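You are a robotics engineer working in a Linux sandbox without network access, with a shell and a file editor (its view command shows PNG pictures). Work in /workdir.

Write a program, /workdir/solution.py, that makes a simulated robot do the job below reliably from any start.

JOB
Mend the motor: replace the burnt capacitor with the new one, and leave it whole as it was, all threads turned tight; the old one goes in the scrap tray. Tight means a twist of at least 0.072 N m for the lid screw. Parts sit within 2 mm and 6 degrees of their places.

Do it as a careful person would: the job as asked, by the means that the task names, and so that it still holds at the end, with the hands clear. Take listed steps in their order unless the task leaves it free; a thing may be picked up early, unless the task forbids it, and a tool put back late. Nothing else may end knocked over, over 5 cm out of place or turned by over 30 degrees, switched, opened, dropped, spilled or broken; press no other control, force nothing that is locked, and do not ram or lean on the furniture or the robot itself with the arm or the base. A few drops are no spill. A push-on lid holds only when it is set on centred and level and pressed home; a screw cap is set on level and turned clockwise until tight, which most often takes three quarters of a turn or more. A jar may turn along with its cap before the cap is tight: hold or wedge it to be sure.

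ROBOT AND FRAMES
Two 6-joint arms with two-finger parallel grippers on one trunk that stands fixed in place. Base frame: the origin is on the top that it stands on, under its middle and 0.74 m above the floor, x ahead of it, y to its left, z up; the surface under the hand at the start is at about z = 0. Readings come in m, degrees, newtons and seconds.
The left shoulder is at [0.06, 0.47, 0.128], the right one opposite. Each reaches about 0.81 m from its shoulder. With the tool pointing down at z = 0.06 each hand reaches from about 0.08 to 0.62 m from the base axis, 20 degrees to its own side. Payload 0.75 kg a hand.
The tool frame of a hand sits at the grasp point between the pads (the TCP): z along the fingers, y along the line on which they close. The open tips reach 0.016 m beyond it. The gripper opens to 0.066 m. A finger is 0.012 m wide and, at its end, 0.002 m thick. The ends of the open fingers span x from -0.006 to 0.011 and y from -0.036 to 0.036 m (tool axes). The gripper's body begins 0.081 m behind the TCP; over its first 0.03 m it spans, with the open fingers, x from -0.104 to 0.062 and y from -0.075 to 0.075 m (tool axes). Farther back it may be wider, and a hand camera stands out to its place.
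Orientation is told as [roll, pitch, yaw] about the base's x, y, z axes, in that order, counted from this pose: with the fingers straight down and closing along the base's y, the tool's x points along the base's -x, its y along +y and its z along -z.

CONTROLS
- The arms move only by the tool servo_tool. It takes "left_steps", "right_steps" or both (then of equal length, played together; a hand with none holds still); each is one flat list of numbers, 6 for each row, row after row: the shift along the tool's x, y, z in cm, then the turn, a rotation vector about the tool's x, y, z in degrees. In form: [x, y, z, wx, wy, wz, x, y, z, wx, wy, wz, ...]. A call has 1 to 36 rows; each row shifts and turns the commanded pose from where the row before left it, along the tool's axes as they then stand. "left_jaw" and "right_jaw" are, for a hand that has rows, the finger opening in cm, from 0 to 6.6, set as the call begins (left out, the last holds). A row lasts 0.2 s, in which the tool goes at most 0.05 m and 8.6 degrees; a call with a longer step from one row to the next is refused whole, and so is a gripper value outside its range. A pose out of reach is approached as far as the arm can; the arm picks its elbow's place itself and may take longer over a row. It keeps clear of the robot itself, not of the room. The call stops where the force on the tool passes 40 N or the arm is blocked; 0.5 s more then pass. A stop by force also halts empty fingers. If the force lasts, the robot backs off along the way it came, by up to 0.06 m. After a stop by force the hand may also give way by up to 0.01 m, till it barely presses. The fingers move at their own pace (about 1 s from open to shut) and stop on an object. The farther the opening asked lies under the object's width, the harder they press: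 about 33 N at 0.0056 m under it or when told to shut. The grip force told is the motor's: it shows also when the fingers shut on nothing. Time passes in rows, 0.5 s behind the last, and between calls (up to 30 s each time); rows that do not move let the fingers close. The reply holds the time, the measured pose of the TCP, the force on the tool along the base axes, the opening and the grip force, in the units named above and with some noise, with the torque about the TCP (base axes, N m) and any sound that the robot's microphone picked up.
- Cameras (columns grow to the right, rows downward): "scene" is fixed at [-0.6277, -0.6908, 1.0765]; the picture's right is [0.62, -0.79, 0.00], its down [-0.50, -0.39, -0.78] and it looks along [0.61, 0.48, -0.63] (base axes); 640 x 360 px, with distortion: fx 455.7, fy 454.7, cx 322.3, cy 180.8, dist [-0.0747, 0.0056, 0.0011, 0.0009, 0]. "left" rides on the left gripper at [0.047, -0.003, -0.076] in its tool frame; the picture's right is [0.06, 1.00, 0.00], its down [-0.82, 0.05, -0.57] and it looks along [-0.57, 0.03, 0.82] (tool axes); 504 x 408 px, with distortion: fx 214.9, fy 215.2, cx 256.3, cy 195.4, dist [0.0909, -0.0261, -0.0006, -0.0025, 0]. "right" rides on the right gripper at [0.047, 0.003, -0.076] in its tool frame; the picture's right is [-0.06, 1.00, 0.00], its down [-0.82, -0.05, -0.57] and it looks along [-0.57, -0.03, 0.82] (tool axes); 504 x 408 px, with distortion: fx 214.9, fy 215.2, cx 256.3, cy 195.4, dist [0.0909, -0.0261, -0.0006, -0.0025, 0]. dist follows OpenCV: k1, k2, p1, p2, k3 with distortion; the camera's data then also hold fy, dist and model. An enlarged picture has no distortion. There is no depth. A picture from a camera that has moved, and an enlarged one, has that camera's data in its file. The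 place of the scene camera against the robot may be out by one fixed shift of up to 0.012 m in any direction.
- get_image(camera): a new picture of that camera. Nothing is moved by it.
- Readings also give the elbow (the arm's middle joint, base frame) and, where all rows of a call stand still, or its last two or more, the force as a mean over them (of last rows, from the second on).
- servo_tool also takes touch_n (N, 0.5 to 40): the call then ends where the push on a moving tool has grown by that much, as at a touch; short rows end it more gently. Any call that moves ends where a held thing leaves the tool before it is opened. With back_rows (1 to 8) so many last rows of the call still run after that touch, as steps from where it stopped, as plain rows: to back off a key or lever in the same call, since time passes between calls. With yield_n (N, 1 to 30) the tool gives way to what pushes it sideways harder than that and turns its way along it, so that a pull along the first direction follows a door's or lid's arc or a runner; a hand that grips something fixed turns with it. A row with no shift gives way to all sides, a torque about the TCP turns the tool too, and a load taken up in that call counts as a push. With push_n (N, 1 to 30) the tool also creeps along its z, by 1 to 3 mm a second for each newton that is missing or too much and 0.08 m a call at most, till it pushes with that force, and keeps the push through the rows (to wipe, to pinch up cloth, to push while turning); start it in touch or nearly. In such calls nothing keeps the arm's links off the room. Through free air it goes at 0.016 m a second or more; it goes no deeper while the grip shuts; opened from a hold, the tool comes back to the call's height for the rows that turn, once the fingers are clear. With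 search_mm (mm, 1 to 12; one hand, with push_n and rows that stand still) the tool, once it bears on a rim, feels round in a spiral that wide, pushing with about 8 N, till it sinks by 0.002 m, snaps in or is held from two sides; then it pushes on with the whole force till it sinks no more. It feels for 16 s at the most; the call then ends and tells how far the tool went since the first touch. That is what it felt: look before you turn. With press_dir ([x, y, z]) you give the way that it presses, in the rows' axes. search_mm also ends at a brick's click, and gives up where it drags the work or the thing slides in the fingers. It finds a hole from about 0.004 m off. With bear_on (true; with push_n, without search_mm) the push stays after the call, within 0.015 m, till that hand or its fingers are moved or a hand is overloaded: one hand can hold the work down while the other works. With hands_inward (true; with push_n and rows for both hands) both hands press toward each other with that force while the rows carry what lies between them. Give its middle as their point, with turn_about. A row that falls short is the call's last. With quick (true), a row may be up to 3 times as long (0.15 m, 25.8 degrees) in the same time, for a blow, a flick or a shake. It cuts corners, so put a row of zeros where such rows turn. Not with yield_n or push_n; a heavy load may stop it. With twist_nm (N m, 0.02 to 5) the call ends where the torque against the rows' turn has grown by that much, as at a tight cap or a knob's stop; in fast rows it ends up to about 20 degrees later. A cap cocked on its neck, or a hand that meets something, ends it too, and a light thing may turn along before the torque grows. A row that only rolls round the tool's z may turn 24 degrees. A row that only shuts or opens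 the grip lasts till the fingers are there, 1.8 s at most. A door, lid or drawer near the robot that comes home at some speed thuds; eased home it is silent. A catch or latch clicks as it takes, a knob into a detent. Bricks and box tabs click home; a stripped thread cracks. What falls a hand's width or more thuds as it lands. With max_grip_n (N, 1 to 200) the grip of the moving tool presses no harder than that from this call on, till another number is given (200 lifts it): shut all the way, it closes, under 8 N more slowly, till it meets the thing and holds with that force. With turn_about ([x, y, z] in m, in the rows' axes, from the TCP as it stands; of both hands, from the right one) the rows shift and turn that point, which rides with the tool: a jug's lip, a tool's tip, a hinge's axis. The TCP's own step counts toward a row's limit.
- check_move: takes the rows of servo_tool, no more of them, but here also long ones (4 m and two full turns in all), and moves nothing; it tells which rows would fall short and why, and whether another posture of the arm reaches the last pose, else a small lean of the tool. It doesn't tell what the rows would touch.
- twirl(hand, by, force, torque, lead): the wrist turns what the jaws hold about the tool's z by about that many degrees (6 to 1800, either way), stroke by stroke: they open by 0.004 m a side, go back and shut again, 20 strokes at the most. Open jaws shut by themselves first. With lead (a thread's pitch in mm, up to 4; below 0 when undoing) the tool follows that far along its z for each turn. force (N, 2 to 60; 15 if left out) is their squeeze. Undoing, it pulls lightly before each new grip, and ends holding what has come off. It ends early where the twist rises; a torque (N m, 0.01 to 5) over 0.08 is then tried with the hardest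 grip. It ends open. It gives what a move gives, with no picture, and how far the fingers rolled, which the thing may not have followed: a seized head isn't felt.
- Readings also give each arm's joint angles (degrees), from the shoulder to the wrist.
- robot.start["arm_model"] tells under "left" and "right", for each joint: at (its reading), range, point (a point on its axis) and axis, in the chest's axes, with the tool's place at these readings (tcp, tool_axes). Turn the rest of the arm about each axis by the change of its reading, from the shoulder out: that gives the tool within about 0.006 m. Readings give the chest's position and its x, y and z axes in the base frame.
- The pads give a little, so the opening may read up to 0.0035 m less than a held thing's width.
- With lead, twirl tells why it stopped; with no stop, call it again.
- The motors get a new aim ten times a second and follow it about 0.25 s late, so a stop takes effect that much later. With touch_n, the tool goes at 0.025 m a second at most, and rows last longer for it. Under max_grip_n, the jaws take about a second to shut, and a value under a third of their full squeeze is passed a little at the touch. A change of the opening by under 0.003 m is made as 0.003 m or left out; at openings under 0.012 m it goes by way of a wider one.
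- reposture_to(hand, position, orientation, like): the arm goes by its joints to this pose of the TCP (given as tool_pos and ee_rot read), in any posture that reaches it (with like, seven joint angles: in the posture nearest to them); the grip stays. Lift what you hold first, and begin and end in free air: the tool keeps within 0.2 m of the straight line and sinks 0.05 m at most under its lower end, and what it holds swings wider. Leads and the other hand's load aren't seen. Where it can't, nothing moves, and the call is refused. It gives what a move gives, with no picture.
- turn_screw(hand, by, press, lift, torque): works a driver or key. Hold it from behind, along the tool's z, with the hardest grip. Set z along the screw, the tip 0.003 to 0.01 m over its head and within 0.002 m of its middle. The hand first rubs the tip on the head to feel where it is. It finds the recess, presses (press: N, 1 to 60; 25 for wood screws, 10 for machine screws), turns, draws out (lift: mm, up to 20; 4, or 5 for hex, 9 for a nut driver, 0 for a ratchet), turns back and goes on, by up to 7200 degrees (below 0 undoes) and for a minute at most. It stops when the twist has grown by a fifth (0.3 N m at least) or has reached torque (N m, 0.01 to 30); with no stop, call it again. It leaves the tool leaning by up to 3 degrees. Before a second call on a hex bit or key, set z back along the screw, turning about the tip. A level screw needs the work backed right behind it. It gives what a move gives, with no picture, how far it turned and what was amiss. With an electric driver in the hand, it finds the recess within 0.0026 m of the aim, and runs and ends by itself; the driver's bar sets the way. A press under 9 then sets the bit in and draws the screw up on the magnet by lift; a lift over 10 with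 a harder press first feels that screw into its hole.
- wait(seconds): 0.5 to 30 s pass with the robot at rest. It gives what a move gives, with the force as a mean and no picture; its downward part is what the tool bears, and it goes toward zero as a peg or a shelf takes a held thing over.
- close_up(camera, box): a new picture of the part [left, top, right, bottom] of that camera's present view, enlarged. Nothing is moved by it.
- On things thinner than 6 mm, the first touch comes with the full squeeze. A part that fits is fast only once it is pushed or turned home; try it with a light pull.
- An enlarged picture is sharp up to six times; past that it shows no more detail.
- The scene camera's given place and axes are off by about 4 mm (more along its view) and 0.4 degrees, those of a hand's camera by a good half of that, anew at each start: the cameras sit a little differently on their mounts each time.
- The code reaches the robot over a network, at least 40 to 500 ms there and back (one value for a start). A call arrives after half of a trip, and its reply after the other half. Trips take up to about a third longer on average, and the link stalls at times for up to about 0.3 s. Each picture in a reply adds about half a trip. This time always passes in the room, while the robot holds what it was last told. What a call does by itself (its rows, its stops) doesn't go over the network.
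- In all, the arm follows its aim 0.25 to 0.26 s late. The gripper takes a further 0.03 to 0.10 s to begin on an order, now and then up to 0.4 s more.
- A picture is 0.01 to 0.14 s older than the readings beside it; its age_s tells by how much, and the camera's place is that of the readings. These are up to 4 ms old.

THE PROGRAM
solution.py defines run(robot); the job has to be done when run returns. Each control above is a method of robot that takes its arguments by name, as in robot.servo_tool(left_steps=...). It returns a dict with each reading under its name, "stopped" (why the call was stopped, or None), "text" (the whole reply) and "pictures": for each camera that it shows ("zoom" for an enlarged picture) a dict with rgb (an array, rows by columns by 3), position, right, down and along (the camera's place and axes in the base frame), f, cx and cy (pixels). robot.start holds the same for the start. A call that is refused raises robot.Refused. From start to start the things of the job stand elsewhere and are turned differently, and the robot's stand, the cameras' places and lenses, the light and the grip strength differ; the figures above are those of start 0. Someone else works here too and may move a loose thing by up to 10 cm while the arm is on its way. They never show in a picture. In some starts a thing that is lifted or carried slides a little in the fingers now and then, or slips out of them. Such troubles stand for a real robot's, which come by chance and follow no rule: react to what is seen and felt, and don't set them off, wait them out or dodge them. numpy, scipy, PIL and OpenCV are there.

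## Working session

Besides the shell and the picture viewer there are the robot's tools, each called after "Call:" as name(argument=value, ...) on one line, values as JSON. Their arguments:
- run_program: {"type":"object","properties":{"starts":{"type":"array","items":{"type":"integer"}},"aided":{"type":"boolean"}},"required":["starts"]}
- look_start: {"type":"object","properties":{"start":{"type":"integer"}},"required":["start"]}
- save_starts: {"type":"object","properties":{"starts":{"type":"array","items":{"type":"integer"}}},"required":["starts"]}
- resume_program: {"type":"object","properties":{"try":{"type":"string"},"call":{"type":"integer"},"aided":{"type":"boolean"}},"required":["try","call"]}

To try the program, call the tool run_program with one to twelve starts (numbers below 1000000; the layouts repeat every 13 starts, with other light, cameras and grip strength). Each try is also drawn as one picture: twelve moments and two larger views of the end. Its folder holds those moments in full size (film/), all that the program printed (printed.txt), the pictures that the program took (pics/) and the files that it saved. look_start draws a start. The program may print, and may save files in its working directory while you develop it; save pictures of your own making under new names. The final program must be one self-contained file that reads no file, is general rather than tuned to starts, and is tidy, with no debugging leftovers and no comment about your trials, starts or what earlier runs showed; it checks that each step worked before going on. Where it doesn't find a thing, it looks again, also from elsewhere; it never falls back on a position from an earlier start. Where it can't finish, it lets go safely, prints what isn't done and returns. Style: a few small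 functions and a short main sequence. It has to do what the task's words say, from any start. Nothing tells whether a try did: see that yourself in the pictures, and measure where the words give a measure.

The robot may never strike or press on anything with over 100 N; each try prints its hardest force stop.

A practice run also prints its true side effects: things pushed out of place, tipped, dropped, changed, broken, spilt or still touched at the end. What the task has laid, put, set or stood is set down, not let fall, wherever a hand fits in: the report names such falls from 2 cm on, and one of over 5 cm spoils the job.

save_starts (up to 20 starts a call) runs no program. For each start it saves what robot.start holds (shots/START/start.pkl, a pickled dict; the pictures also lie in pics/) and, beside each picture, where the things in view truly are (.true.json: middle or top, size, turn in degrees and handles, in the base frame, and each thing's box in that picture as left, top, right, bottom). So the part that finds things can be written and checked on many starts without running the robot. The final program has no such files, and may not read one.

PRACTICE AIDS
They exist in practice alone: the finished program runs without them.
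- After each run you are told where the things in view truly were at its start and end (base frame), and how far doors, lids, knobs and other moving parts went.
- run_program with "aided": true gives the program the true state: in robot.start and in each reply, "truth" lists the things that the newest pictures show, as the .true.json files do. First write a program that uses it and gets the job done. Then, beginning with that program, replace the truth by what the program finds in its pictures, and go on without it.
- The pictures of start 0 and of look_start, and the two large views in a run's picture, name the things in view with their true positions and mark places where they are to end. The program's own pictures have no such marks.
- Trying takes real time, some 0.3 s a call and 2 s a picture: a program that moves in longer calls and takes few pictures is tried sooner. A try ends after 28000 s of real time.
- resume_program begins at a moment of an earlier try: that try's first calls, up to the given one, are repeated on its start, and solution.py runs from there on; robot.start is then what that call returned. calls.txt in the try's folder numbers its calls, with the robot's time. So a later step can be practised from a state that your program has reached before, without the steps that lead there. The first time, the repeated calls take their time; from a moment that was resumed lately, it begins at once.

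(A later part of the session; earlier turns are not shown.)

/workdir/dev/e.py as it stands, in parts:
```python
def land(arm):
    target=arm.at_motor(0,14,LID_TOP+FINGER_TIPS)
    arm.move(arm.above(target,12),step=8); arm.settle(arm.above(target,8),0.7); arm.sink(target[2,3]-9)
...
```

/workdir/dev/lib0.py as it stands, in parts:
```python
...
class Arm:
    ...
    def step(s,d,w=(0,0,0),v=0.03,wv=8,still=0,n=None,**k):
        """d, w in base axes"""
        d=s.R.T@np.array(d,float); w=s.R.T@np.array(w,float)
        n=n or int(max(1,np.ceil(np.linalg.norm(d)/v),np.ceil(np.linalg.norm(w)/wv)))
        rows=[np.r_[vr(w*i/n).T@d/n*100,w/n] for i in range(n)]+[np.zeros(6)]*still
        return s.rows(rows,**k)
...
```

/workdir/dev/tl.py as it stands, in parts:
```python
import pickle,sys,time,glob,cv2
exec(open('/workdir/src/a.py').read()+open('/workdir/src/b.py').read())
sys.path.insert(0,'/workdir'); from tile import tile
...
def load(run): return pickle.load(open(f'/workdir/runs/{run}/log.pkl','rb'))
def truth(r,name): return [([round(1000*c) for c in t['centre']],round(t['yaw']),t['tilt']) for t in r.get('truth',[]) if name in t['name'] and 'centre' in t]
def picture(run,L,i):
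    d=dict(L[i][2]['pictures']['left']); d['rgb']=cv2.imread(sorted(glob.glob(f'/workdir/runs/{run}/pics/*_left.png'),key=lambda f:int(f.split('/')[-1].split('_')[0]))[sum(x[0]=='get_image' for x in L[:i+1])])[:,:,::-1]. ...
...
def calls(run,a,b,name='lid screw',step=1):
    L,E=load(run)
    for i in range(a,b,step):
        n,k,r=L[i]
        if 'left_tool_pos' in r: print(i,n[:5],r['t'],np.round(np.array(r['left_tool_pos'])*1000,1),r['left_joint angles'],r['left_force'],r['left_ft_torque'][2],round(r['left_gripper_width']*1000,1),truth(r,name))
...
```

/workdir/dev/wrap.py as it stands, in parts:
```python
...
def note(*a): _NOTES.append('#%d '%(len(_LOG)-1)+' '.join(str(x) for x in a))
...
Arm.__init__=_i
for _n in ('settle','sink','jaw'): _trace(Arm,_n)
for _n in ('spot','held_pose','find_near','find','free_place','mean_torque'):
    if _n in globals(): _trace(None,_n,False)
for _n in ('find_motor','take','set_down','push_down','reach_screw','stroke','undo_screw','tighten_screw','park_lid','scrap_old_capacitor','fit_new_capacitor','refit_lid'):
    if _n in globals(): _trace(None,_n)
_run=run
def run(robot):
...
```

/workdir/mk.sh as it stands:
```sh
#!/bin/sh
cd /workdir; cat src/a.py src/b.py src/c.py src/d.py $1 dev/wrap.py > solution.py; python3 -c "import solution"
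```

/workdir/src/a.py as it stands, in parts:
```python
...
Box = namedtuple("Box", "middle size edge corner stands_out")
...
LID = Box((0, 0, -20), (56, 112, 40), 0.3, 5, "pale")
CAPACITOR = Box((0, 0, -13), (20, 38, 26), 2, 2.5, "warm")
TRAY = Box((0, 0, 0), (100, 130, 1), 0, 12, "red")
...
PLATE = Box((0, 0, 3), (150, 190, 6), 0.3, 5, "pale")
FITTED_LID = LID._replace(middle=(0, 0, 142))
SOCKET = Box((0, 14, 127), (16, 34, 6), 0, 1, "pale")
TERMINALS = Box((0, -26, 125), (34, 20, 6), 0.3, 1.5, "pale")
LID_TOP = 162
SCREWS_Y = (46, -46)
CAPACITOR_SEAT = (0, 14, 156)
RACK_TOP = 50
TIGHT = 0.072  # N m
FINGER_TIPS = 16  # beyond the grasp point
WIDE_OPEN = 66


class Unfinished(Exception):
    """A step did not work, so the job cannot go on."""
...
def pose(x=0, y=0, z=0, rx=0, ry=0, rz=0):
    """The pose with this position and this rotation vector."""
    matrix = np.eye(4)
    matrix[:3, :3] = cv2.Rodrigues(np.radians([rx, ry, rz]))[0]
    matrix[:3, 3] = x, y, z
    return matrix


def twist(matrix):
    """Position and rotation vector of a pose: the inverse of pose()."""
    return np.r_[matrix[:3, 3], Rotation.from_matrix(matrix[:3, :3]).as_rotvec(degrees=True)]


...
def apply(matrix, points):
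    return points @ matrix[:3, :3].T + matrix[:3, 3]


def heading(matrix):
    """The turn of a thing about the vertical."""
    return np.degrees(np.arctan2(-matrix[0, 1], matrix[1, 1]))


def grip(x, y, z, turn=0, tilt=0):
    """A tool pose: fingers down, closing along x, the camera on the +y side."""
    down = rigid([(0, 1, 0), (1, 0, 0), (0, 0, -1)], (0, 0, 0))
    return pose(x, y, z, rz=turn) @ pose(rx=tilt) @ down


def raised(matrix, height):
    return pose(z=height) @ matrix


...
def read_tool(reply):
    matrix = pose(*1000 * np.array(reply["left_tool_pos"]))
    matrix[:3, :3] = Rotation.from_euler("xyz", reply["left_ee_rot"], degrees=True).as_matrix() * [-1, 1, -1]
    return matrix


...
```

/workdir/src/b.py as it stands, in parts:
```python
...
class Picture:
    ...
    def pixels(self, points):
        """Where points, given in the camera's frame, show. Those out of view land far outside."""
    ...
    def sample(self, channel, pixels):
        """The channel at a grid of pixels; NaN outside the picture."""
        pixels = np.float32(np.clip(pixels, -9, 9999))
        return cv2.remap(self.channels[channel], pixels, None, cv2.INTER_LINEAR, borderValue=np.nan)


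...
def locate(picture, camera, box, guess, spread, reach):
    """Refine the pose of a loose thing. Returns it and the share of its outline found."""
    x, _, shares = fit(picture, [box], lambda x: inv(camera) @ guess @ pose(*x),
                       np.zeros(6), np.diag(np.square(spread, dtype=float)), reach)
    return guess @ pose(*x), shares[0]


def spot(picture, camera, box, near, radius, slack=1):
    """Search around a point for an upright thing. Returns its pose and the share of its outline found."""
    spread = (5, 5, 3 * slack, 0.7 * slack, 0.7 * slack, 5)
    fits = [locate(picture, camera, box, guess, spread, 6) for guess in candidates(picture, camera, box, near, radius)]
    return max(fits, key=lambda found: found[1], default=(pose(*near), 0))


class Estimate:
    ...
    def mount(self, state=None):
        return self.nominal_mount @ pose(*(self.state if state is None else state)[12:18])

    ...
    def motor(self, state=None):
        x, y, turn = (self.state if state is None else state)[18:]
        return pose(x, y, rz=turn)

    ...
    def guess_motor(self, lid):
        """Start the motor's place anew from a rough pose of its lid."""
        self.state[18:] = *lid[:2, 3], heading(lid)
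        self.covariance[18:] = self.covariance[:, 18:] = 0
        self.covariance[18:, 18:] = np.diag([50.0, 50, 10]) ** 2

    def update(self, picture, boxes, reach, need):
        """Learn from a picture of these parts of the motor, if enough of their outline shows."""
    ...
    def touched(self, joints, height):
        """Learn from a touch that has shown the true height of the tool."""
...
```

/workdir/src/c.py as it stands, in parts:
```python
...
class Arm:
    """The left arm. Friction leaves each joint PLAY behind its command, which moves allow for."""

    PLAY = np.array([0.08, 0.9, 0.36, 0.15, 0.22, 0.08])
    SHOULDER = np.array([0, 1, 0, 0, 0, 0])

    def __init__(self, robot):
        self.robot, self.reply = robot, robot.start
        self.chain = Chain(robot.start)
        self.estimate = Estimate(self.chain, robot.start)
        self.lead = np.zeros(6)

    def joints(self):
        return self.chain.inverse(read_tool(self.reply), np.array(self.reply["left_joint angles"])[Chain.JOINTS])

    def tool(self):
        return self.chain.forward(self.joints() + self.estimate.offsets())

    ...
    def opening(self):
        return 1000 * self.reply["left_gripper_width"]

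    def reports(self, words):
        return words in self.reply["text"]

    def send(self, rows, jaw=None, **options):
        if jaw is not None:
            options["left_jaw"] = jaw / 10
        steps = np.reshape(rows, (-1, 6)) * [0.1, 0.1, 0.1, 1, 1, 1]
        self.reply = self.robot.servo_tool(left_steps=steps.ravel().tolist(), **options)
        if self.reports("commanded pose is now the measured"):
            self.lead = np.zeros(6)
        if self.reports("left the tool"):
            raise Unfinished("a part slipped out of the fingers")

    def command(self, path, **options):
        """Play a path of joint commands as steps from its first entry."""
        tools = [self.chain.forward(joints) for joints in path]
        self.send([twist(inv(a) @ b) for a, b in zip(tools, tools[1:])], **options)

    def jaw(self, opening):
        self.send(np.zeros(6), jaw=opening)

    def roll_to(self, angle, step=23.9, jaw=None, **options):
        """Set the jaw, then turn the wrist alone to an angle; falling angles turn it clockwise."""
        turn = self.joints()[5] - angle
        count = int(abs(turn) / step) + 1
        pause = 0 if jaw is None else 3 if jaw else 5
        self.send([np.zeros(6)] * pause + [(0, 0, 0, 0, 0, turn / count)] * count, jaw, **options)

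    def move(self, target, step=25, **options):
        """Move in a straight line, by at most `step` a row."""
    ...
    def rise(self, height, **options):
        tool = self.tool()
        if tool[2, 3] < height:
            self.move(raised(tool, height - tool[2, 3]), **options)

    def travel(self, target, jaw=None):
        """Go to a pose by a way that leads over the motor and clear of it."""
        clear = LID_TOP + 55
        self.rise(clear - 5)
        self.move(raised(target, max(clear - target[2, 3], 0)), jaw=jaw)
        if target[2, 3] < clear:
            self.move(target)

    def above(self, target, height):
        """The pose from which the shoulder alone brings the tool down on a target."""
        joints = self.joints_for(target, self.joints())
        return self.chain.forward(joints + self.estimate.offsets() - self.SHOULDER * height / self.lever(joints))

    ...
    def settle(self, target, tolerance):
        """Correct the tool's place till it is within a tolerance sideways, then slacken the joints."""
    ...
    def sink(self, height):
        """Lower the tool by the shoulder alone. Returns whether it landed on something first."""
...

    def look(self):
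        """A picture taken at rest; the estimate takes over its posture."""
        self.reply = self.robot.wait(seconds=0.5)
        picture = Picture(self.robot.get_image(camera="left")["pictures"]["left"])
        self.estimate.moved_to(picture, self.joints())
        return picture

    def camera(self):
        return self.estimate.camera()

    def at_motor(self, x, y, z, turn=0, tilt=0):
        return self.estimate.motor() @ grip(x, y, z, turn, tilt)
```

```bash
cd /workdir && python3 - <<'E'
exec(open('/workdir/dev/tl.py').read())
calls('036_start215',62,68,'xx')
# shift of the read TCP in the first open-jaw roll after each landing, and at the first grip
import re
for s in (210,212,213,214,215,216,217,218,219,220,221):
    run=f'036_start{s}'; L,E=load(run); o=[]
    for l in open(f'/workdir/runs/{run}/notes.txt'):
        m=re.match(r'#(\d+) reach_screw',l)
        if m:
            i=int(m[1]); P=[np.array(L[j][2]['left_tool_pos'])*1000 for j in (i,i+1,i+2,i+3,i+4) if j<len(L) and 'left_tool_pos' in L[j][2]]
            o.append('%.1f/%.1f/%.1f'%tuple(norm((p-P[0])[:2]) for p in P[1:4]))
    print(s,*o)
E
```

```text
62 servo 108.5 [141.6  55.2 179.8] [78.7, 13.1, 0.0, 82.0, 0.2, 85.4, -11.4] [-1.9, 6.2, 3.0] -0.05 18.4 []
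63 servo 109.4 [141.6  55.1 179.8] [78.7, 13.3, 0.0, 81.8, 0.2, 85.7, -11.4] [-1.2, 6.4, 9.6] 0.03 18.4 []
64 servo 110.3 [141.7  55.1 179.8] [78.7, 13.3, 0.0, 81.7, 0.2, 85.8, -11.4] [-1.4, 2.6, 2.0] 0.0 18.4 []
65 servo 113.0 [142.3  52.2 179.9] [78.8, 13.3, 0.0, 81.8, 0.1, 84.9, -154.0] [0.7, -2.2, 1.4] 0.0 18.4 []
66 servo 115.8 [148.1  53.  180.4] [78.2, 13.3, 0.0, 81.8, -0.3, 84.8, -96.6] [0.0, 0.1, -1.3] 0.02 0.0 []
67 servo 116.9 [149.2  51.4 180.5] [78.2, 13.3, 0.0, 81.8, -0.4, 84.3, -96.6] [0.2, -2.0, 0.2] 0.02 14.0 []
210 0.5/1.8/0.5 0.6/1.2/0.7 0.5/0.4/0.8 0.4/0.9/1.5 0.8/0.6/0.8 1.4/1.4/1.8
212 0.9/0.8/1.0 1.3/0.7/1.2
213 0.3/0.3/0.2 0.4/0.5/0.8 0.2/1.1/0.6 0.6/0.5/0.4 0.3/0.4/0.2 0.5/0.4/0.3 2.4/0.4/0.5 1.1/1.8/1.8
214 1.1/1.6/0.5 0.9/1.4/1.2 0.1/1.1/1.1 0.7/0.6/0.4 0.7/0.7/0.7 0.5/1.5/1.2 0.2/0.2/0.7
215 2.5/1.1/1.0 3.0/6.7/8.4 1.9/3.1/0.8 2.2/1.4/0.6 0.4/0.9/0.8 2.1/2.0/2.0 0.5/0.5/0.4 1.5/4.8/4.8
216 0.3/2.7/0.9 1.2/2.4/0.4 1.1/1.1/1.1 1.0/1.8/1.4 1.8/1.8/1.2
217 0.5/0.4/0.6 1.7/1.3/1.2 1.0/1.4/1.2 0.9/0.4/1.2 0.4/0.9/1.2 0.7/0.9/0.8
218 2.4/1.3/0.3 0.9/0.8/0.7 0.4/0.6/0.2 0.2/1.2/1.1 0.6/0.6/0.4 1.2/1.3/1.2
219 1.1/0.5/0.9 1.8/1.0/0.4 2.4/2.8/2.9 2.1/0.5/1.5 0.4/0.1/0.8 0.3/0.6/0.4
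220 2.0/1.1/1.0 1.3/0.4/1.3
221 0.9/0.6/0.7 0.9/1.0/1.0 0.5/0.5/0.2 1.3/1.0/1.1 0.3/0.9/1.1 0.6/0.9/1.7
```

```bash
cd /workdir && python3 - <<'E'
exec(open('/workdir/dev/tl.py').read())
import re
for s in (210,212,213,214,215,216,217,218,219,220,221):
    run=f'036_start{s}'; L,E=load(run)
    i=[j for j,x in enumerate(L) if 'heard: pop' in x[2].get('text','')][0]
    o=[]
    for j in (i-1,i,i+1):
        r=L[j][2]; t=[t for t in r.get('truth',[]) if 'capacitor' in t['name'] and 'new' not in t['name']]
        if t and 'left_tool_pos' in r: o.append((np.round(1000*(np.array(t[0]['centre'])-r['left_tool_pos']),1).tolist(),t[0]['tilt'],r['left_grasp_force']))
    print(s,*o)
print([t['name'] for t in L[i][2]['truth']])
E
```

```text
210 ([-2.4, 4.3, -13.1], 0, 33.0) ([-3.2, 4.2, -13.5], 1, 32.9) ([-3.3, 4.3, -13.6], 1, 33.1)
212 ([5.8, 2.5, -17.3], 0, 33.2) ([7.2, 2.1, -17.8], 1, 33.0) ([7.6, 2.0, -18.4], 1, 32.7)
213 ([-4.1, -3.5, -12.6], 1, 32.9) ([-3.5, -4.1, -12.7], 3, 32.7) ([-3.9, -3.8, -13.2], 3, 32.8)
214 ([-4.0, -1.9, -10.0], 1, 33.3) ([-3.7, -1.5, -10.1], 1, 33.2) ([-3.9, -1.3, -10.3], 1, 33.1)
215 ([-1.2, 1.2, -15.1], 1, 33.0) ([-1.7, 1.0, -15.2], 0, 33.1) ([-1.7, 1.0, -15.6], 0, 32.8)
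216 ([-1.4, 9.9, -13.1], 0, 32.2) ([-2.4, 9.8, -12.8], 0, 31.8) ([-2.8, 10.4, -13.1], 0, 32.2)
217 ([-0.2, 6.1, -11.9], 1, 33.2) ([-0.9, 5.3, -13.0], 3, 32.8) ([-1.0, 5.9, -13.3], 3, 33.0)
218 ([-4.0, 2.3, -8.9], 1, 33.2) ([-4.2, 2.4, -9.4], 0, 32.7) ([-4.9, 3.0, -9.4], 0, 32.7)
219 ([-0.4, 7.1, -11.6], 1, 32.8) ([-0.3, 7.4, -11.9], 1, 34.0) ([-0.4, 6.9, -12.2], 1, 32.4)
220 ([-3.0, 4.2, -13.4], 1, 32.6) ([-4.3, 3.7, -13.7], 2, 33.1) ([-4.2, 3.2, -14.1], 2, 32.5)
221 ([0.2, 3.7, -11.4], 0, 33.1) ([0.3, 3.2, -12.3], 0, 32.4) ([0.4, 3.3, -11.6], 0, 33.5)
['terminal box lid', 'new capacitor', 'lid screw', 'burnt capacitor', 'scrap', 'returned motor', 'scrap tray', 'stubby screwdriver', 'leaflet']
```

```bash
cd /workdir && python3 - <<'E'
exec(open('/workdir/dev/tl.py').read())
import re,os
for d in sorted(glob.glob('runs/03[4-6]*')):
    if not os.path.exists(d+'/log.pkl'): continue
    L,E=load(d[5:])
    for i,(n,k,r) in enumerate(L):
        if 'search_mm' in k:
            print(d[5:],'%.0fs'%(r['t']-L[i-1][2]['t']),truth(L[i-1][2],'new cap'),truth(r,'new cap'),re.findall(r'first touch: (.*)',r['text']),(r['stopped'] or '')[28:100])
E
```

```text
Traceback (most recent call last):
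  File "<stdin>", line 8, in <module>
KeyError: 't'
```

```bash
cd /workdir && python3 - <<'E'
exec(open('/workdir/dev/tl.py').read())
import re,os
for d in sorted(glob.glob('runs/03[4-6]*')):
    if not os.path.exists(d+'/log.pkl'): continue
    L,E=load(d[5:])
    for i,(n,k,r) in enumerate(L):
        if 'search_mm' in k:
            p=[x[2] for x in L[:i] if 't' in x[2]][-1]
            print(d[5:],'%.0fs'%(r['t']-p['t']),truth(p,'new cap'),truth(r,'new cap'),re.findall(r'first touch: (.*)',r['text']),(r['stopped'] or '')[28:100])
E
```

```text
034_start200 16s [([141, 114, 147], -89, 3)] [([140, 114, 143], -90, 1)] ['[-0.0014, 0.0006, -0.0048]'] : it sank and bears again, or is held from two sides; the commanded pose
034_start201 15s [([140, 112, 147], -91, 4)] [([140, 115, 143], -90, 4)] ['[-0.0006, 0.0037, -0.0045]'] : it sank and bears again, or is held from two sides; the commanded pose
034_start202 18s [([140, 114, 145], -90, 1)] [([140, 115, 141], -90, 3)] ['[-0.0006, 0.0012, -0.0033]'] 
036_start210 17s [([140, 114, 144], -90, 1)] [([140, 115, 142], -90, 1)] ['[0.0001, 0.0007, -0.0011]'] 
036_start212 18s [([140, 65, 145], -90, 0)] [([140, 64, 143], -90, 1)] ['[-0.0005, 0.0004, -0.0023]'] : it sank and bears again, or is held from two sides; the commanded pose
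036_start213 17s [([140, 114, 144], -90, 1)] [([140, 115, 142], -90, 2)] ['[-0.0002, 0.0018, -0.0014]'] 
036_start214 15s [([140, 112, 147], -90, 1)] [([139, 115, 144], -90, 1)] ['[-0.0007, 0.0037, -0.0033]'] : it sank and bears again, or is held from two sides; the commanded pose
036_start215 14s [([140, 113, 147], -90, 1)] [([139, 115, 143], -90, 1)] ['[-0.0002, 0.0025, -0.0038]'] : it sank and bears again, or is held from two sides; the commanded pose
036_start216 18s [([140, 114, 145], -90, 1)] [([140, 114, 140], -90, 0)] ['[-0.0002, -0.0001, -0.0052]'] : it sank and bears again, or is held from two sides; the commanded pose
036_start217 16s [([140, 114, 146], -89, 1)] [([140, 115, 143], -90, 2)] ['[-0.0004, 0.0013, -0.0032]'] : it sank and bears again, or is held from two sides; the commanded pose
036_start218 14s [([140, 64, 145], -90, 0)] [([140, 64, 143], -90, 1)] ['[0.0, 0.0004, -0.0023]'] : it sank and bears again, or is held from two sides; the commanded pose
036_start219 18s [([138, 112, 147], -90, 1)] [([140, 114, 140], -90, 0)] ['[0.0014, 0.0036, -0.0072]'] : it sank and bears again, or is held from two sides; the commanded pose
036_start220 12s [([140, 114, 146], -89, 2)] [([140, 115, 143], -90, 1)] ['[-0.0003, 0.0001, -0.0035]'] : it sank and bears again, or is held from two sides; the commanded pose
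036_start221 17s [([140, 64, 144], -90, 1)] [([140, 64, 142], -90, 0)] ['[-0.0004, 0.0002, -0.0016]'] 
```

```bash
cd /workdir && python3 - <<'E'
exec(open('/workdir/dev/tl.py').read())
import re,os
for d in sorted(glob.glob('runs/03[3-7]*')):
    if not os.path.exists(d+'/log.pkl'): continue
    L=load(d[5:]); L=L[0] if isinstance(L,tuple) else L
    for name in ('scrap tray','stubby','leaflet','returned motor'):
        last=None
        for i,(n,k,r) in enumerate(L):
            t=truth(r,name)
            if t:
                if last and norm(np.subtract(t[0][0],last[0]))>3: print(d,name,i,r.get('t'),last,t[0])
                last=t[0]
print('done')
E
```

```text
runs/034_start201 returned motor 423 568.3 ([140, 92, 72], -90, 0) ([140, 89, 74], -90, 3)
runs/034_start201 returned motor 424 569.7 ([140, 89, 74], -90, 3) ([140, 92, 72], -90, 0)
done
```

```bash
cd /workdir && for s in 210 213 214 215 216 217 218 219 221; do grep -B2 " refit_lid" runs/036_start$s/notes.txt | head -2 | cut -c1-90 | tr '\n' ' '; echo; done; python3 - <<'E'
exec(open('/workdir/dev/tl.py').read())
import re
ims=[]
for s in (210,212,213,214,215,216,217,218,219,220,221):
    run=f'036_start{s}'; L,E=load(run)
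    i=[int(re.match(r'#(\d+)',l)[1]) for l in open(f'/workdir/runs/{run}/notes.txt') if ' scrap_old' in l][0]
    p=picture(run,L,i); w=p.channels['warm']
    im=p.data['rgb'][:,:,::-1].copy(); e=cv2.morphologyEx(np.uint8(w>0.3),cv2.MORPH_GRADIENT,np.ones((2,2)))>0; im[e]=(255,255,0)
    ims.append(im[40:330,90:420])
ims.append(np.zeros_like(ims[0]))
cv2.imwrite('v/a.png',np.vstack([np.hstack(ims[i:i+4]) for i in (0,4,8)]))
E
```

```text
#245   fit [150] [0.8] moved [-0.1 -0.   0.3 -0.   0.   0. ] #245   fit [56] [0.92] moved [ 2.8  0.4  2.1 -0.3  1.8  2. ] 
#231   fit [150] [0.8] moved [-0.1  0.1  0.2 -0.   0.   0. ] #231   fit [56] [0.91] moved [ 0.5  0.4 -0.9  0.2  0.8 -0.2] 
#227   fit [150] [0.79] moved [-0.1  0.1  0.1  0.   0.  -0. ] #227   fit [56] [0.92] moved [-0.2  0.4 -0.4  0.2  0.4 -0.5] 
#261   fit [150] [0.79] moved [-0.3  0.1  0.4 -0.   0.  -0. ] #261   fit [56] [0.85] moved [-0.3  0.  -0.8  0.3  0.4 -0.3] 
#225   fit [150] [0.8] moved [-0.3 -0.   0.5 -0.   0.  -0. ] #225   fit [56] [0.87] moved [ 0.2 -0.5 -0.   1.7 -0.9  0.2] 
#225   fit [150] [0.79] moved [-0.1  0.1  0.4 -0.   0.   0. ] #225   fit [56] [0.92] moved [-0.4  0.2 -0.3  0.3  0.2 -0.1] 
#234   fit [150] [0.79] moved [-0.3 -0.3  0.5 -0.1  0.  -0. ] #234   fit [56] [0.91] moved [-0.2 -0.1  0.3  1.1 -0.4  0. ] 
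#230   fit [150] [0.79] moved [ 0.1 -0.1  0.4 -0.  -0.  -0. ] #230   fit [56] [0.92] moved [ 0.2  0.4 -1.3  0.2  0.8 -0.3] 
#234   fit [150] [0.79] moved [-0.2  0.2  0.2  0.   0.  -0. ] #234   fit [56] [0.91] moved [-0.2 -0.2  0.1  1.2 -0.5  0.2] 
```

View /workdir/v/a.png

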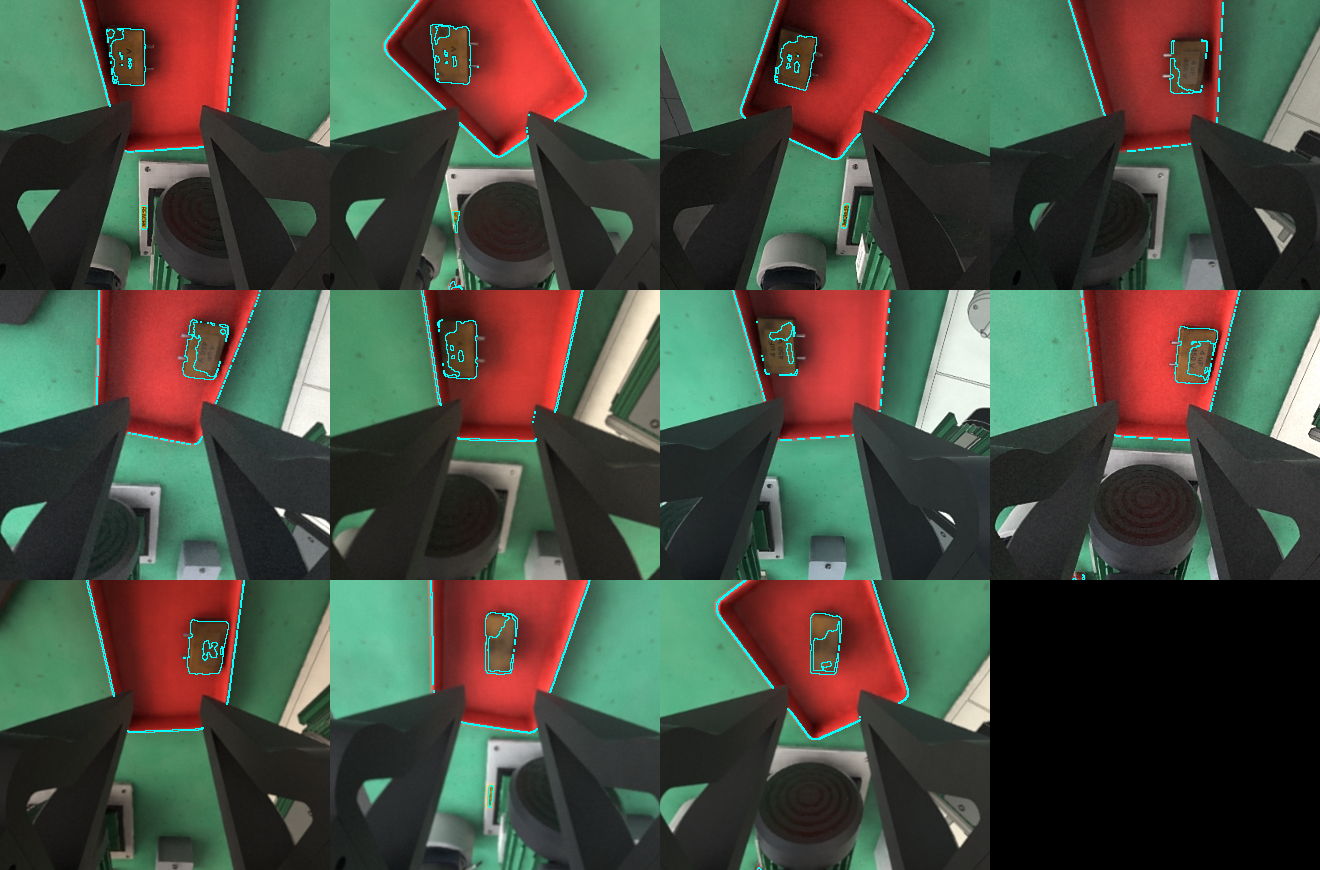

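```bash
cd /workdir && grep -A22 " find (" runs/036_start210/notes.txt | tail -22 | cut -c1-140; python3 - <<'E'
exec(open('/workdir/dev/tl.py').read())
L,E=load('036_start210'); last=None
for i in range(228,len(L)):
    r=L[i][2]; t=(truth(r,'box lid'),truth(r,'lid screw'))
    if t[0] and t[0]!=last: print(i,*t); last=t[0]
E
```

```text
#205   fit [56] [1.] moved [-0.1 -0.5 -1.3  0.1  0.1 -0.1]
#209 settle (4)  t322 [146.9 -74.8  54.9] [-2.9 -1.5 -0.2] F[0.3, -0.7, -1.0] w65.8
#220 sink (11) False t332 [144.2 -70.4  27.6] [ 0.3 -0.  -0.2] F[-1.3, 2.7, -0.7] w65.8
#221 jaw (1)  t333 [144.5 -70.3  27.8] [ 0.3 -0.  -0.3] F[-1.1, 2.4, 0.7] w55.0
#221 take (21) [-19.6  -0.4 -11.  127.5 126.9   0.3] t333 [144.5 -70.3  27.8] [ 0.3 -0.  -0.3] F[-1.1, 2.4, 0.7] w55.0
#226   fit [56] [0.86] moved [-0.  -0.3  0.1 -0.  -0.1 -0.3]
#226 held_pose (2) [-19.9  -0.4 -11.  127.1 127.2   0.2] 
#233 settle (7)  t346 [  0.4  20.9 168.4] [-1.4 -0.3  0.2] F[0.0, 1.3, 0.4] w55.0
#238 sink (5) False t350 [  0.8  19.2 156.5] [0.4 0.1 0.2] F[-0.3, 1.8, -0.7] w55.0
#240   fit [56] [0.87] moved [-0.  -0.1 -0.   0.   0.  -0. ]
#240 held_pose (2) [-20.   -0.4 -11.  127.1 127.2   0.2] 
#241 jaw (1)  t353 [  0.6  18.9 156.7] [0.3 0.2 0.2] F[0.8, 0.7, 0.0] w66.0
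#245   fit [150] [0.8] moved [-0.1 -0.   0.3 -0.   0.   0. ]
#245   fit [56] [0.92] moved [ 2.8  0.4  2.1 -0.3  1.8  2. ]
#245 refit_lid (49)  t356 [  0.2  30.4 230.7] [-0.2 -0.   0.2] F[0.4, -0.9, -2.4] w66.0
#249   fit [56, 150] [0.35 0.78] moved [ 0.4 -0.   0.3 -0.1  0.1  0. ]
#250 jaw (1)  t361 [ -0.6  47.1 205.8] [ 0.2 -0.1  0.2] F[0.1, -0.3, 1.9] w18.3
#253 settle (2)  t364 [ -0.3  46.8 185. ] [-1.9 -0.4 -0.2] F[-0.5, 2.4, 0.2] w18.3
#256 sink (3) True t366 [ -0.5  46.4 177.9] [-0.4 -0.2 -0.2] F[0.6, -1.7, 2.4] w18.3
#256 reach_screw (11)  t366 [ -0.5  46.4 177.9] [-0.4 -0.2 -0.2] F[0.6, -1.7, 2.4] w18.3
#258 stroke (2) False t376 [ -0.9  46.3 177.9] [  -0.    -0.5 -142.4] F[0.7, -2.0, 1.8] w7.7
#260 stroke (2) False t384 [ -1.3  46.7 177.8] [   0.    -0.3 -142. ] F[0.4, 0.6, -0.9] w7.7
228 [([141, 102, 157], -90, 1)] [([141, 148, 163], -44, 1), ([142, 56, 165], -48, 1)]
229 [([141, 103, 159], -90, 1)] [([141, 149, 165], -44, 1), ([142, 57, 167], -48, 1)]
230 [([140, 101, 160], -90, 2)] [([141, 147, 165], -44, 2), ([141, 55, 168], -49, 2)]
231 [([141, 101, 160], -90, 2)] [([141, 147, 166], -44, 2), ([142, 55, 169], -48, 2)]
232 [([141, 102, 160], -90, 2)] [([141, 148, 166], -44, 2), ([142, 56, 169], -48, 2)]
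233 [([141, 102, 161], -90, 2)] [([141, 147, 166], -44, 2), ([142, 55, 169], -48, 2)]
234 [([141, 101, 156], -90, 1)] [([141, 147, 163], -44, 1), ([142, 55, 164], -48, 1)]
235 [([141, 101, 152], -90, 0)] [([141, 147, 159], -44, 0), ([142, 54, 159], -48, 0)]
236 [([141, 100, 151], -90, 0)] [([141, 146, 158], -44, 0), ([142, 54, 158], -48, 0)]
237 [([141, 100, 148], -90, 0)] [([141, 146, 155], -44, 0), ([142, 54, 155], -48, 0)]
241 [([142, 100, 145], -88, 2)] [([140, 146, 152], -39, 0), ([144, 55, 153], -60, 1)]
255 [([140, 101, 142], -90, 0)] [([140, 146, 152], -39, 0), ([140, 54, 152], -66, 0)]
257 [([140, 100, 142], -90, 0)] [([140, 146, 152], -39, 0), ([140, 54, 152], -66, 0)]
259 [([140, 101, 142], -90, 0)] [([140, 146, 152], 17, 0), ([140, 54, 152], -66, 0)]
265 [([140, 100, 142], -90, 0)] [([140, 146, 149], 172, 0), ([140, 54, 152], -66, 0)]
329 [([140, 101, 142], -90, 0)] [([140, 146, 149], -47, 0), ([140, 54, 149], -66, 0)]
330 [([140, 100, 142], -90, 0)] [([140, 146, 149], -47, 0), ([140, 54, 149], -66, 0)]
331 [([140, 101, 142], -90, 0)] [([140, 146, 149], -47, 0), ([140, 54, 149], -66, 0)]
351 [([140, 100, 142], -90, 0)] [([140, 54, 149], -57, 0)]
```

```bash
cd /workdir && python3 - <<'E'
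s=open('src/c.py').read()
s=s.replace('''    SHOULDER = np.array([0, 1, 0, 0, 0, 0])
''','''    SHOULDER = np.array([0, 1, 0, 0, 0, 0])
    PRESS = np.array([0, 0.11, 0.044, 0, 0, 0])  # the lead that presses down with 1 N over the motor
''')
s=s.replace('''        self.lead = np.zeros(6)

    def joints(self):''','''        self.lead = np.zeros(6)
        self.heard = ""

    def joints(self):''')
s=s.replace('''        if self.reports("commanded pose is now the measured"):''','''        self.heard += self.reply["text"].partition("heard:")[2].partition("\\n")[0]
        if self.reports("commanded pose is now the measured"):''')
s=s.replace('''    def look(self):''','''    def land(self, target):
        """Come down on a surface with the tool near the target. Returns whether it was felt."""
        self.move(self.above(target, 12), step=8)
        self.settle(self.above(target, 8), 0.7)
        return self.sink(target[2, 3] - 9)

    def press(self, force):
        """Press straight down for a moment on what the tool rests on."""
        rest = self.joints()
        path = [rest + self.lead] + [rest + share * force * self.PRESS for share in (0.3, 0.65, 1, 1, 1, 1, 0.5, 0)]
        self.lead = np.zeros(6)
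        self.command(path)

    def torque(self):
        """The twist with which the tool turns something clockwise."""
        return -read_tool(self.reply)[:3, 2] @ self.reply["left_ft_torque"]

    def look(self):''')
open('src/c.py','w').write(s)
E
cat > src/d.py <<'E'


# ---------------------------------------------------------------- finding things

def find_motor(arm):
    """Find the motor, and learn the arm's errors from views of it with the wrist rolled."""
    estimate = arm.estimate
    arm.rise(300, jaw=WIDE_OPEN)
    for x, y in ((160, 150), (180, 70), (160, 240)):
        arm.move(grip(x, y, 320))
        picture = arm.look()
        estimate.guess_motor(spot(picture, arm.camera(), LID, (x, y - 40, LID_TOP), 200, slack=4)[0])
        if estimate.update(picture, [FITTED_LID], 8, need=0.6):
            arm.move(arm.at_motor(0, 50, 260))
            if estimate.update(arm.look(), [FITTED_LID, PLATE], 12, need=0.6):
                break
    else:
        raise Unfinished("the motor was not found")
    arm.move(arm.at_motor(0, 0, 240))
    for angle in (WRIST_REST, -105, 75, 155):
        arm.roll_to(angle)
        estimate.update(arm.look(), [FITTED_LID, PLATE], 8, need=(0.6, 0))
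    arm.roll_to(WRIST_REST)


def find(arm, name, box, near, view):
    """Search for a thing around a place, then go to its `view` till it is seen to stay put."""
    for shift in ((0, 0, 0), (0, 40, 80), (70, 0, 60), (0, -60, 60), (0, 100, 100)):
        place = pose(*shift) @ near
        for _ in range(4):
            arm.travel(pose(*place[:3, 3]) @ view)
            found, share = spot(arm.look(), arm.camera(), box, (*place[:2, 3], near[2, 3]), 130)
            if share < 0.55:
                break
            if norm(found[:3, 3] - place[:3, 3]) < 25:
                return pose(*found[:2, 3], near[2, 3], rz=heading(found))
            place = found
    raise Unfinished(f"the {name} was not found")


def held_pose(arm, box, held):
    """Measure the pose of the held thing in the tool's frame anew."""
    found, share = locate(arm.look(), arm.estimate.mount(), box, held, (1.5, 2.5, 2.5, 1.5, 1, 1.5), 8)
    return found


def colours(arm, picture, channel, place, half_width, half_length):
    """The values of a colour channel on a level patch around a place."""
    x, y = np.meshgrid(np.arange(-half_width, half_width + 1, 2), np.arange(-half_length, half_length + 1, 2))
    return picture.sample(channel, picture.pixels(apply(inv(arm.camera()) @ place, np.dstack([x, y, 0 * x]))))


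def free_place(arm):
    """A bare patch of table beside the motor, to park the lid on."""
    arm.travel(arm.at_motor(90, -70, 260), WIDE_OPEN)
    picture = arm.look()
    for x, y in ((145, -90), (145, -50), (200, -70), (145, 0), (220, 0)):
        place = arm.estimate.motor() @ pose(x, y)
        green = colours(arm, picture, "green", place, 50, 75)
        if np.mean(abs(green - np.nanmedian(green)) > 0.12) < 0.03:
            return raised(place, LID.size[2])
    raise Unfinished("there is no room to put the lid down")


# ---------------------------------------------------------------- handling

def take(arm, box, place, hold):
    """Grip a thing that is near `place` with the tool at `hold` on it. Returns its pose in the tool."""
    arm.travel(arm.above(place @ hold, 35), WIDE_OPEN)
    found, share = locate(arm.look(), arm.camera(), box, place, (3, 3, 1.5, 0.5, 0.5, 2), 8)
    if share < 0.5:
        raise Unfinished("a part is not where it was seen")
    arm.settle(arm.above(found @ hold, 28), 1)
    arm.sink((found @ hold)[2, 3])
    arm.jaw(0)
    if abs(arm.opening() + 1 - box.size[0]) > 2.5:
        raise Unfinished("the fingers did not get hold of a part")
    return inv(arm.tool()) @ found


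def release(arm):
    arm.jaw(min(arm.opening() + 14, WIDE_OPEN))


def set_down(arm, target):
    """Lower what is held till it rests near the target, and let go."""
    arm.travel(raised(target, 25))
    for _ in range(3):
        arm.move(raised(target, -15), step=3, touch_n=6)
        if arm.tool()[2, 3] < target[2, 3] + 6:
            return release(arm)
    raise Unfinished("something is in the way of a part that is set down")


def withdraw(arm):
    """Let go and rise clear. What hangs in the fingers is first lowered till it rests."""
    if arm.opening() > 12 and arm.reply["left_grasp_force"] > 10:
        arm.move(raised(arm.tool(), 20 - arm.tool()[2, 3]), step=7, touch_n=14)
    release(arm)
    arm.rise(LID_TOP + 55, step=8)
    arm.roll_to(WRIST_REST)


def attempt(step, arm, *arguments):
    """Do a step; if it fails, start it afresh, three times at most."""
    for _ in range(2):
        try:
            return step(arm, *arguments)
        except Unfinished as problem:
            print(f"{step.__name__}: {problem}; trying again")
            withdraw(arm)
    return step(arm, *arguments)


# ---------------------------------------------------------------- screws

def reach_screw(arm, y, wrist):
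    """Put the open fingers around the head of a screw, their tips on the lid."""
    arm.travel(arm.at_motor(0, y, LID_TOP + 45), WIDE_OPEN)
    arm.estimate.update(arm.look(), [FITTED_LID, PLATE], 5, need=(0.25, 0))
    arm.roll_to(wrist, jaw=18)
    turn = heading(inv(arm.estimate.motor()) @ arm.tool() @ inv(grip(0, 0, 0)))
    if not arm.land(arm.at_motor(0, y, LID_TOP + FINGER_TIPS, turn)):
        raise Unfinished("the lid was not felt beside a screw")
    arm.estimate.touched(arm.joints(), LID_TOP + FINGER_TIPS)


def stroke(arm, start, end, **options):
    """Grip a screw's head with the wrist at `start` and turn towards `end`. Returns how far it went."""
    arm.roll_to(start, jaw=17)
    arm.roll_to(end, jaw=0, **options)
    if not 6 < arm.opening() < 10:
        raise Unfinished("the fingers missed a screw")
    return abs(arm.joints()[5] - start)


def borne_twist(arm):
    """Turn the gripped screw on in short steps. Returns the mean twist that it bears after them."""
    twists = []
    for _ in range(10):
        arm.send((0, 0, 0, 0, 0, 2.5))
        twists.append(arm.torque())
    return np.mean(twists)


def undo_screw(arm, y):
    """Unscrew a screw fully; it stays in its hole in the lid."""
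    reach_screw(arm, y, -STROKE)
    for _ in range(6):
        stroke(arm, -STROKE, STROKE)
    withdraw(arm)


def tighten_screw(arm, y):
    """Run a screw in fast till it resists, then turn it slowly and measure the twist that it bears."""
    reach_screw(arm, y, STROKE)
    for _ in range(16):
        if stroke(arm, STROKE, -STROKE, twist_nm=0.06) < 25:
            stroke(arm, 100, 73, step=2)
            stroke(arm, 10, 8)
            twist_borne = borne_twist(arm)
            if twist_borne > 1.1 * TIGHT:
                print(f"A lid screw bears {twist_borne:.3f} N m.")
                return withdraw(arm)
    raise Unfinished("a lid screw did not get tight")


# ---------------------------------------------------------------- lid and capacitors

LID_HOLD = grip(0, 20, -11)
CAPACITOR_HOLD = grip(0, -2.5, -4, tilt=-12)


def open_box(arm):
    """Undo both screws and put the lid down beside the motor. Returns its place."""
    for y in SCREWS_Y:
        attempt(undo_screw, arm, y)
    place = free_place(arm)
    held = take(arm, LID, arm.estimate.motor() @ pose(z=LID_TOP), LID_HOLD)
    height = arm.tool()[2, 3]
    arm.move(raised(arm.tool(), 14), step=2)
    if arm.tool()[2, 3] < height + 7:
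        raise Unfinished("the lid does not come off")
    set_down(arm, place @ inv(held))
    return place


def scrap_old_capacitor(arm):
    arm.travel(arm.at_motor(0, -10, 215), WIDE_OPEN)
    arm.estimate.update(arm.look(), [PLATE, TERMINALS], 5, need=(0.3, 0))
    take(arm, CAPACITOR, arm.estimate.motor() @ pose(*CAPACITOR_SEAT), CAPACITOR_HOLD)
    arm.move(raised(arm.tool(), 36), step=2)
    tray = find(arm, "scrap tray", TRAY, arm.estimate.motor() @ pose(30, 220, 30), grip(0, 0, 200))
    set_down(arm, grip(*tray[:2, 3], 33))
    arm.rise(130)
    arm.jaw(WIDE_OPEN)
    covered = np.mean(colours(arm, arm.look(), "red", raised(tray, -15), 44, 44) < 0.3)
    if not 0.04 < covered < 0.4:
        raise Unfinished("the old capacitor is not seen in the scrap tray")


def plug_in(arm, held):
    """Feel the pins of the held capacitor into the socket."""
    seat = arm.estimate.motor() @ pose(*CAPACITOR_SEAT)
    for _ in range(4):
        arm.travel(raised(seat, 25) @ inv(held))
        held = held_pose(arm, CAPACITOR, held)
        target = raised(seat, 6) @ inv(held)
        arm.settle(arm.above(target, 10), 0.7)
        arm.sink(target[2, 3] - 6)
        down = (-arm.tool()[2, :3]).tolist()
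        arm.send(np.zeros((5, 6)), push_n=15, search_mm=4, press_dir=down)
        if not arm.reports("commanded pose is now the measured"):
            arm.send(np.zeros((5, 6)), push_n=1, press_dir=down)
        arm.press(24)
        if "snap" in arm.heard or (arm.tool() @ held)[2, 3] < seat[2, 3] + 5:
            return release(arm)
    raise Unfinished("the new capacitor did not go into its socket")


def press_home(arm):
    """Press on the capacitor with the shut fingertips, harder each time, till it snaps in."""
    arm.rise(CAPACITOR_SEAT[2] + FINGER_TIPS + 20, step=8)
    arm.jaw(0)
    for force in (36, 50, 65, 75):
        arm.land(raised(arm.at_motor(*CAPACITOR_SEAT), FINGER_TIPS + 2))
        arm.press(force)
        if "snap" in arm.heard:
            return
    raise Unfinished("the new capacitor did not snap home")


def take_new_capacitor(arm):
    arm.jaw(WIDE_OPEN)
    near = arm.estimate.motor() @ pose(16, -183, RACK_TOP)
    held = take(arm, CAPACITOR, find(arm, "new capacitor", CAPACITOR, near, grip(0, 5, 70, tilt=-12)), CAPACITOR_HOLD)
    arm.move(raised(arm.tool(), 25), step=4)
    return held


def fit_new_capacitor(arm):
    held = attempt(take_new_capacitor, arm)
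    arm.heard = ""
    plug_in(arm, held)
    if "snap" not in arm.heard:
        press_home(arm)


def refit_lid(arm, place):
    """Hold the lid just over its seat, so that the loose screws hang free, and let it settle."""
    arm.rise(LID_TOP + 50, step=12)
    arm.jaw(WIDE_OPEN)
    lid = find(arm, "lid", LID, place, grip(0, 20, 110))
    for _ in range(3):
        held = take(arm, LID, lid, LID_HOLD)
        seat = arm.estimate.motor() @ pose(z=LID_TOP)
        arm.travel(raised(seat, 30) @ inv(held))
        target = raised(seat, 6.5) @ inv(held_pose(arm, LID, held))
        arm.settle(arm.above(target, 10), 0.6)
        arm.sink(target[2, 3])
        release(arm)
        arm.travel(arm.at_motor(0, 30, 230))
        picture = arm.look()
        arm.estimate.update(picture, [PLATE], 5, need=0.3)
        seat = arm.estimate.motor() @ pose(z=LID_TOP)
        lid, share = locate(picture, arm.camera(), LID, seat, (3, 3, 3, 2, 2, 2), 8)
        if share > 0.6 and np.all(abs(twist(inv(seat) @ lid)) < (1.5, 1.5, 3, 3, 3, 1.3)):
            return
    raise Unfinished("the lid does not sit on its box")


def run(robot):
    arm = Arm(robot)
    try:
        find_motor(arm)
        place = attempt(open_box, arm)
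        scrap_old_capacitor(arm)
        fit_new_capacitor(arm)
        refit_lid(arm, place)
        for y in SCREWS_Y:
            attempt(tighten_screw, arm, y)
    except (Unfinished, robot.Refused) as problem:
        print("Not done:", problem)
        withdraw(arm)
    arm.rise(280)
E
python3 - <<'E'
s=open('/workdir/src/a.py').read()
s=s.replace('''WIDE_OPEN = 66
''','''WIDE_OPEN = 66
WRIST_REST = -15
STROKE = 155  # the wrist's turn to either side when it works a screw
''').replace('SOCKET = Box((0, 14, 127), (16, 34, 6), 0, 1, "pale")\n','')
open('/workdir/src/a.py','w').write(s)
s=open('/workdir/dev/wrap.py').read()
s=s.replace("('settle','sink','jaw')","('settle','sink','jaw','press')").replace("'mean_torque'","'borne_twist'").replace("'park_lid',","'open_box','plug_in','press_home',")
s=s.replace("_run=run","_col=colours\ndef colours(*a):\n    r=_col(*a); note('colours',a[2],np.nanpercentile(r,[2,5,10,20,30,50,90]),'<0.3: %.2f'%np.mean(r<0.3)); return r\n_run=run")
open('/workdir/dev/wrap.py','w').write(s)
E
cd /workdir; ./mk.sh; python3 - <<'E'
exec(open('/workdir/dev/tl.py').read())
import re
for s in (210,212,213,214,215,216,217,218,219,220,221):
    run=f'036_start{s}'; L,E=load(run)
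    i=[int(re.match(r'#(\d+)',l)[1]) for l in open(f'/workdir/runs/{run}/notes.txt') if ' scrap_old' in l][0]
    p=picture(run,L,i); print(s,np.percentile(p.channels['red'][60:135,215:295],[5,10,20,30,50,70,90]))
E
```

```text
210 [0.17 0.18 0.32 0.42 0.49 0.51 0.52]
212 [0.16 0.17 0.37 0.42 0.48 0.5  0.5 ]
213 [0.14 0.15 0.17 0.34 0.46 0.5  0.51]
214 [0.09 0.12 0.19 0.39 0.43 0.44 0.44]
215 [0.12 0.14 0.38 0.43 0.46 0.46 0.47]
216 [0.14 0.15 0.22 0.35 0.43 0.47 0.49]
217 [0.11 0.16 0.36 0.41 0.45 0.46 0.47]
218 [0.15 0.16 0.41 0.45 0.48 0.48 0.49]
219 [0.18 0.19 0.4  0.43 0.49 0.5  0.51]
220 [0.11 0.12 0.14 0.35 0.41 0.44 0.46]
221 [0.12 0.13 0.16 0.36 0.46 0.47 0.49]
```

Call:
run_program(starts=[212,220,215], aided=true)

```text
start 212: the program ran to its end; ended at 911 s after 459 calls; force stops 0; side effects: none; picture: runs/038_start212/film.png
truly, at the start (base frame, m): terminal box lid middle [0.14, 0.05, 0.142], turned -90.0 degrees; new capacitor middle [0.156, -0.133, 0.034], turned -90.0 degrees; scrap top [0.12, 0.258, 0.004], turned -49.0 degrees; leaflet middle [0.429, 0.317, 0.133], turned -76.0 degrees; scrap tray middle [0.12, 0.258, 0.015], turned -49.0 degrees; returned motor middle [0.14, 0.042, 0.072], turned -90.0 degrees
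truly, at the end (base frame, m): terminal box lid middle [0.14, 0.05, 0.142], turned -90.0 degrees; lid screw middle [0.14, 0.004, 0.149], turned 119.0 degrees; burnt capacitor middle [0.092, 0.27, 0.014], turned -93.0 degrees; scrap top [0.12, 0.258, 0.004], turned -49.0 degrees; returned motor middle [0.14, 0.042, 0.072], turned -90.0 degrees; stubby screwdriver middle [0.058, -0.123, 0.017], turned 85.0 degrees; scrap tray middle [0.12, 0.258, 0.015], turned -49.0 degrees
open_box: a part slipped out of the fingers; trying again
undo_screw: a part slipped out of the fingers; trying again
undo_screw: a part slipped out of the fingers; trying again
A lid screw bears 0.093 N m.
A lid screw bears 0.093 N m.

start 220: the program ran to its end; ended at 709 s after 441 calls; force stops 0; side effects: none; picture: runs/038_start220/film.png
truly, at the start (base frame, m): terminal box lid middle [0.14, 0.1, 0.142], turned -90.0 degrees; new capacitor middle [0.156, -0.083, 0.034], turned -90.0 degrees; scrap top [0.069, 0.292, 0.004], turned -97.0 degrees; leaflet middle [0.363, 0.442, 0.133], turned -91.0 degrees; returned motor middle [0.14, 0.092, 0.072], turned -90.0 degrees; scrap tray middle [0.069, 0.292, 0.015], turned -97.0 degrees
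truly, at the end (base frame, m): terminal box lid middle [0.14, 0.101, 0.142], turned -90.0 degrees; lid screw middle [0.14, 0.054, 0.149], turned -43.0 degrees; burnt capacitor middle [0.07, 0.301, 0.021], turned -90.0 degrees; scrap top [0.069, 0.292, 0.004], turned -97.0 degrees; returned motor middle [0.14, 0.092, 0.072], turned -90.0 degrees; stubby screwdriver middle [0.033, -0.117, 0.017], turned 49.0 degrees; scrap tray middle [0.069, 0.292, 0.015], turned -97.0 degrees
A lid screw bears 0.080 N m.
A lid screw bears 0.082 N m.

start 215: the program ran to its end; ended at 625 s after 363 calls; force stops 0; side effects: none; picture: runs/038_start215/film.png
truly, at the start (base frame, m): terminal box lid middle [0.14, 0.1, 0.142], turned -90.0 degrees; new capacitor middle [0.156, -0.083, 0.034], turned -90.0 degrees; scrap top [0.209, 0.351, 0.004], turned -100.0 degrees; leaflet middle [0.436, 0.286, 0.133], turned -82.0 degrees; scrap tray middle [0.209, 0.351, 0.015], turned -100.0 degrees
truly, at the end (base frame, m): terminal box lid middle [0.14, 0.1, 0.142], turned -90.0 degrees; lid screw middle [0.14, 0.054, 0.149], turned -3.0 degrees; burnt capacitor middle [0.187, 0.361, 0.014], turned -88.0 degrees; scrap top [0.209, 0.351, 0.004], turned -100.0 degrees; returned motor middle [0.14, 0.092, 0.072], turned -90.0 degrees; stubby screwdriver middle [0.05, -0.101, 0.017], turned 84.0 degrees; scrap tray middle [0.209, 0.351, 0.015], turned -100.0 degrees; leaflet middle [0.436, 0.286, 0.133], turned -82.0 degrees
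A lid screw bears 0.090 N m.
A lid screw bears 0.097 N m.
```

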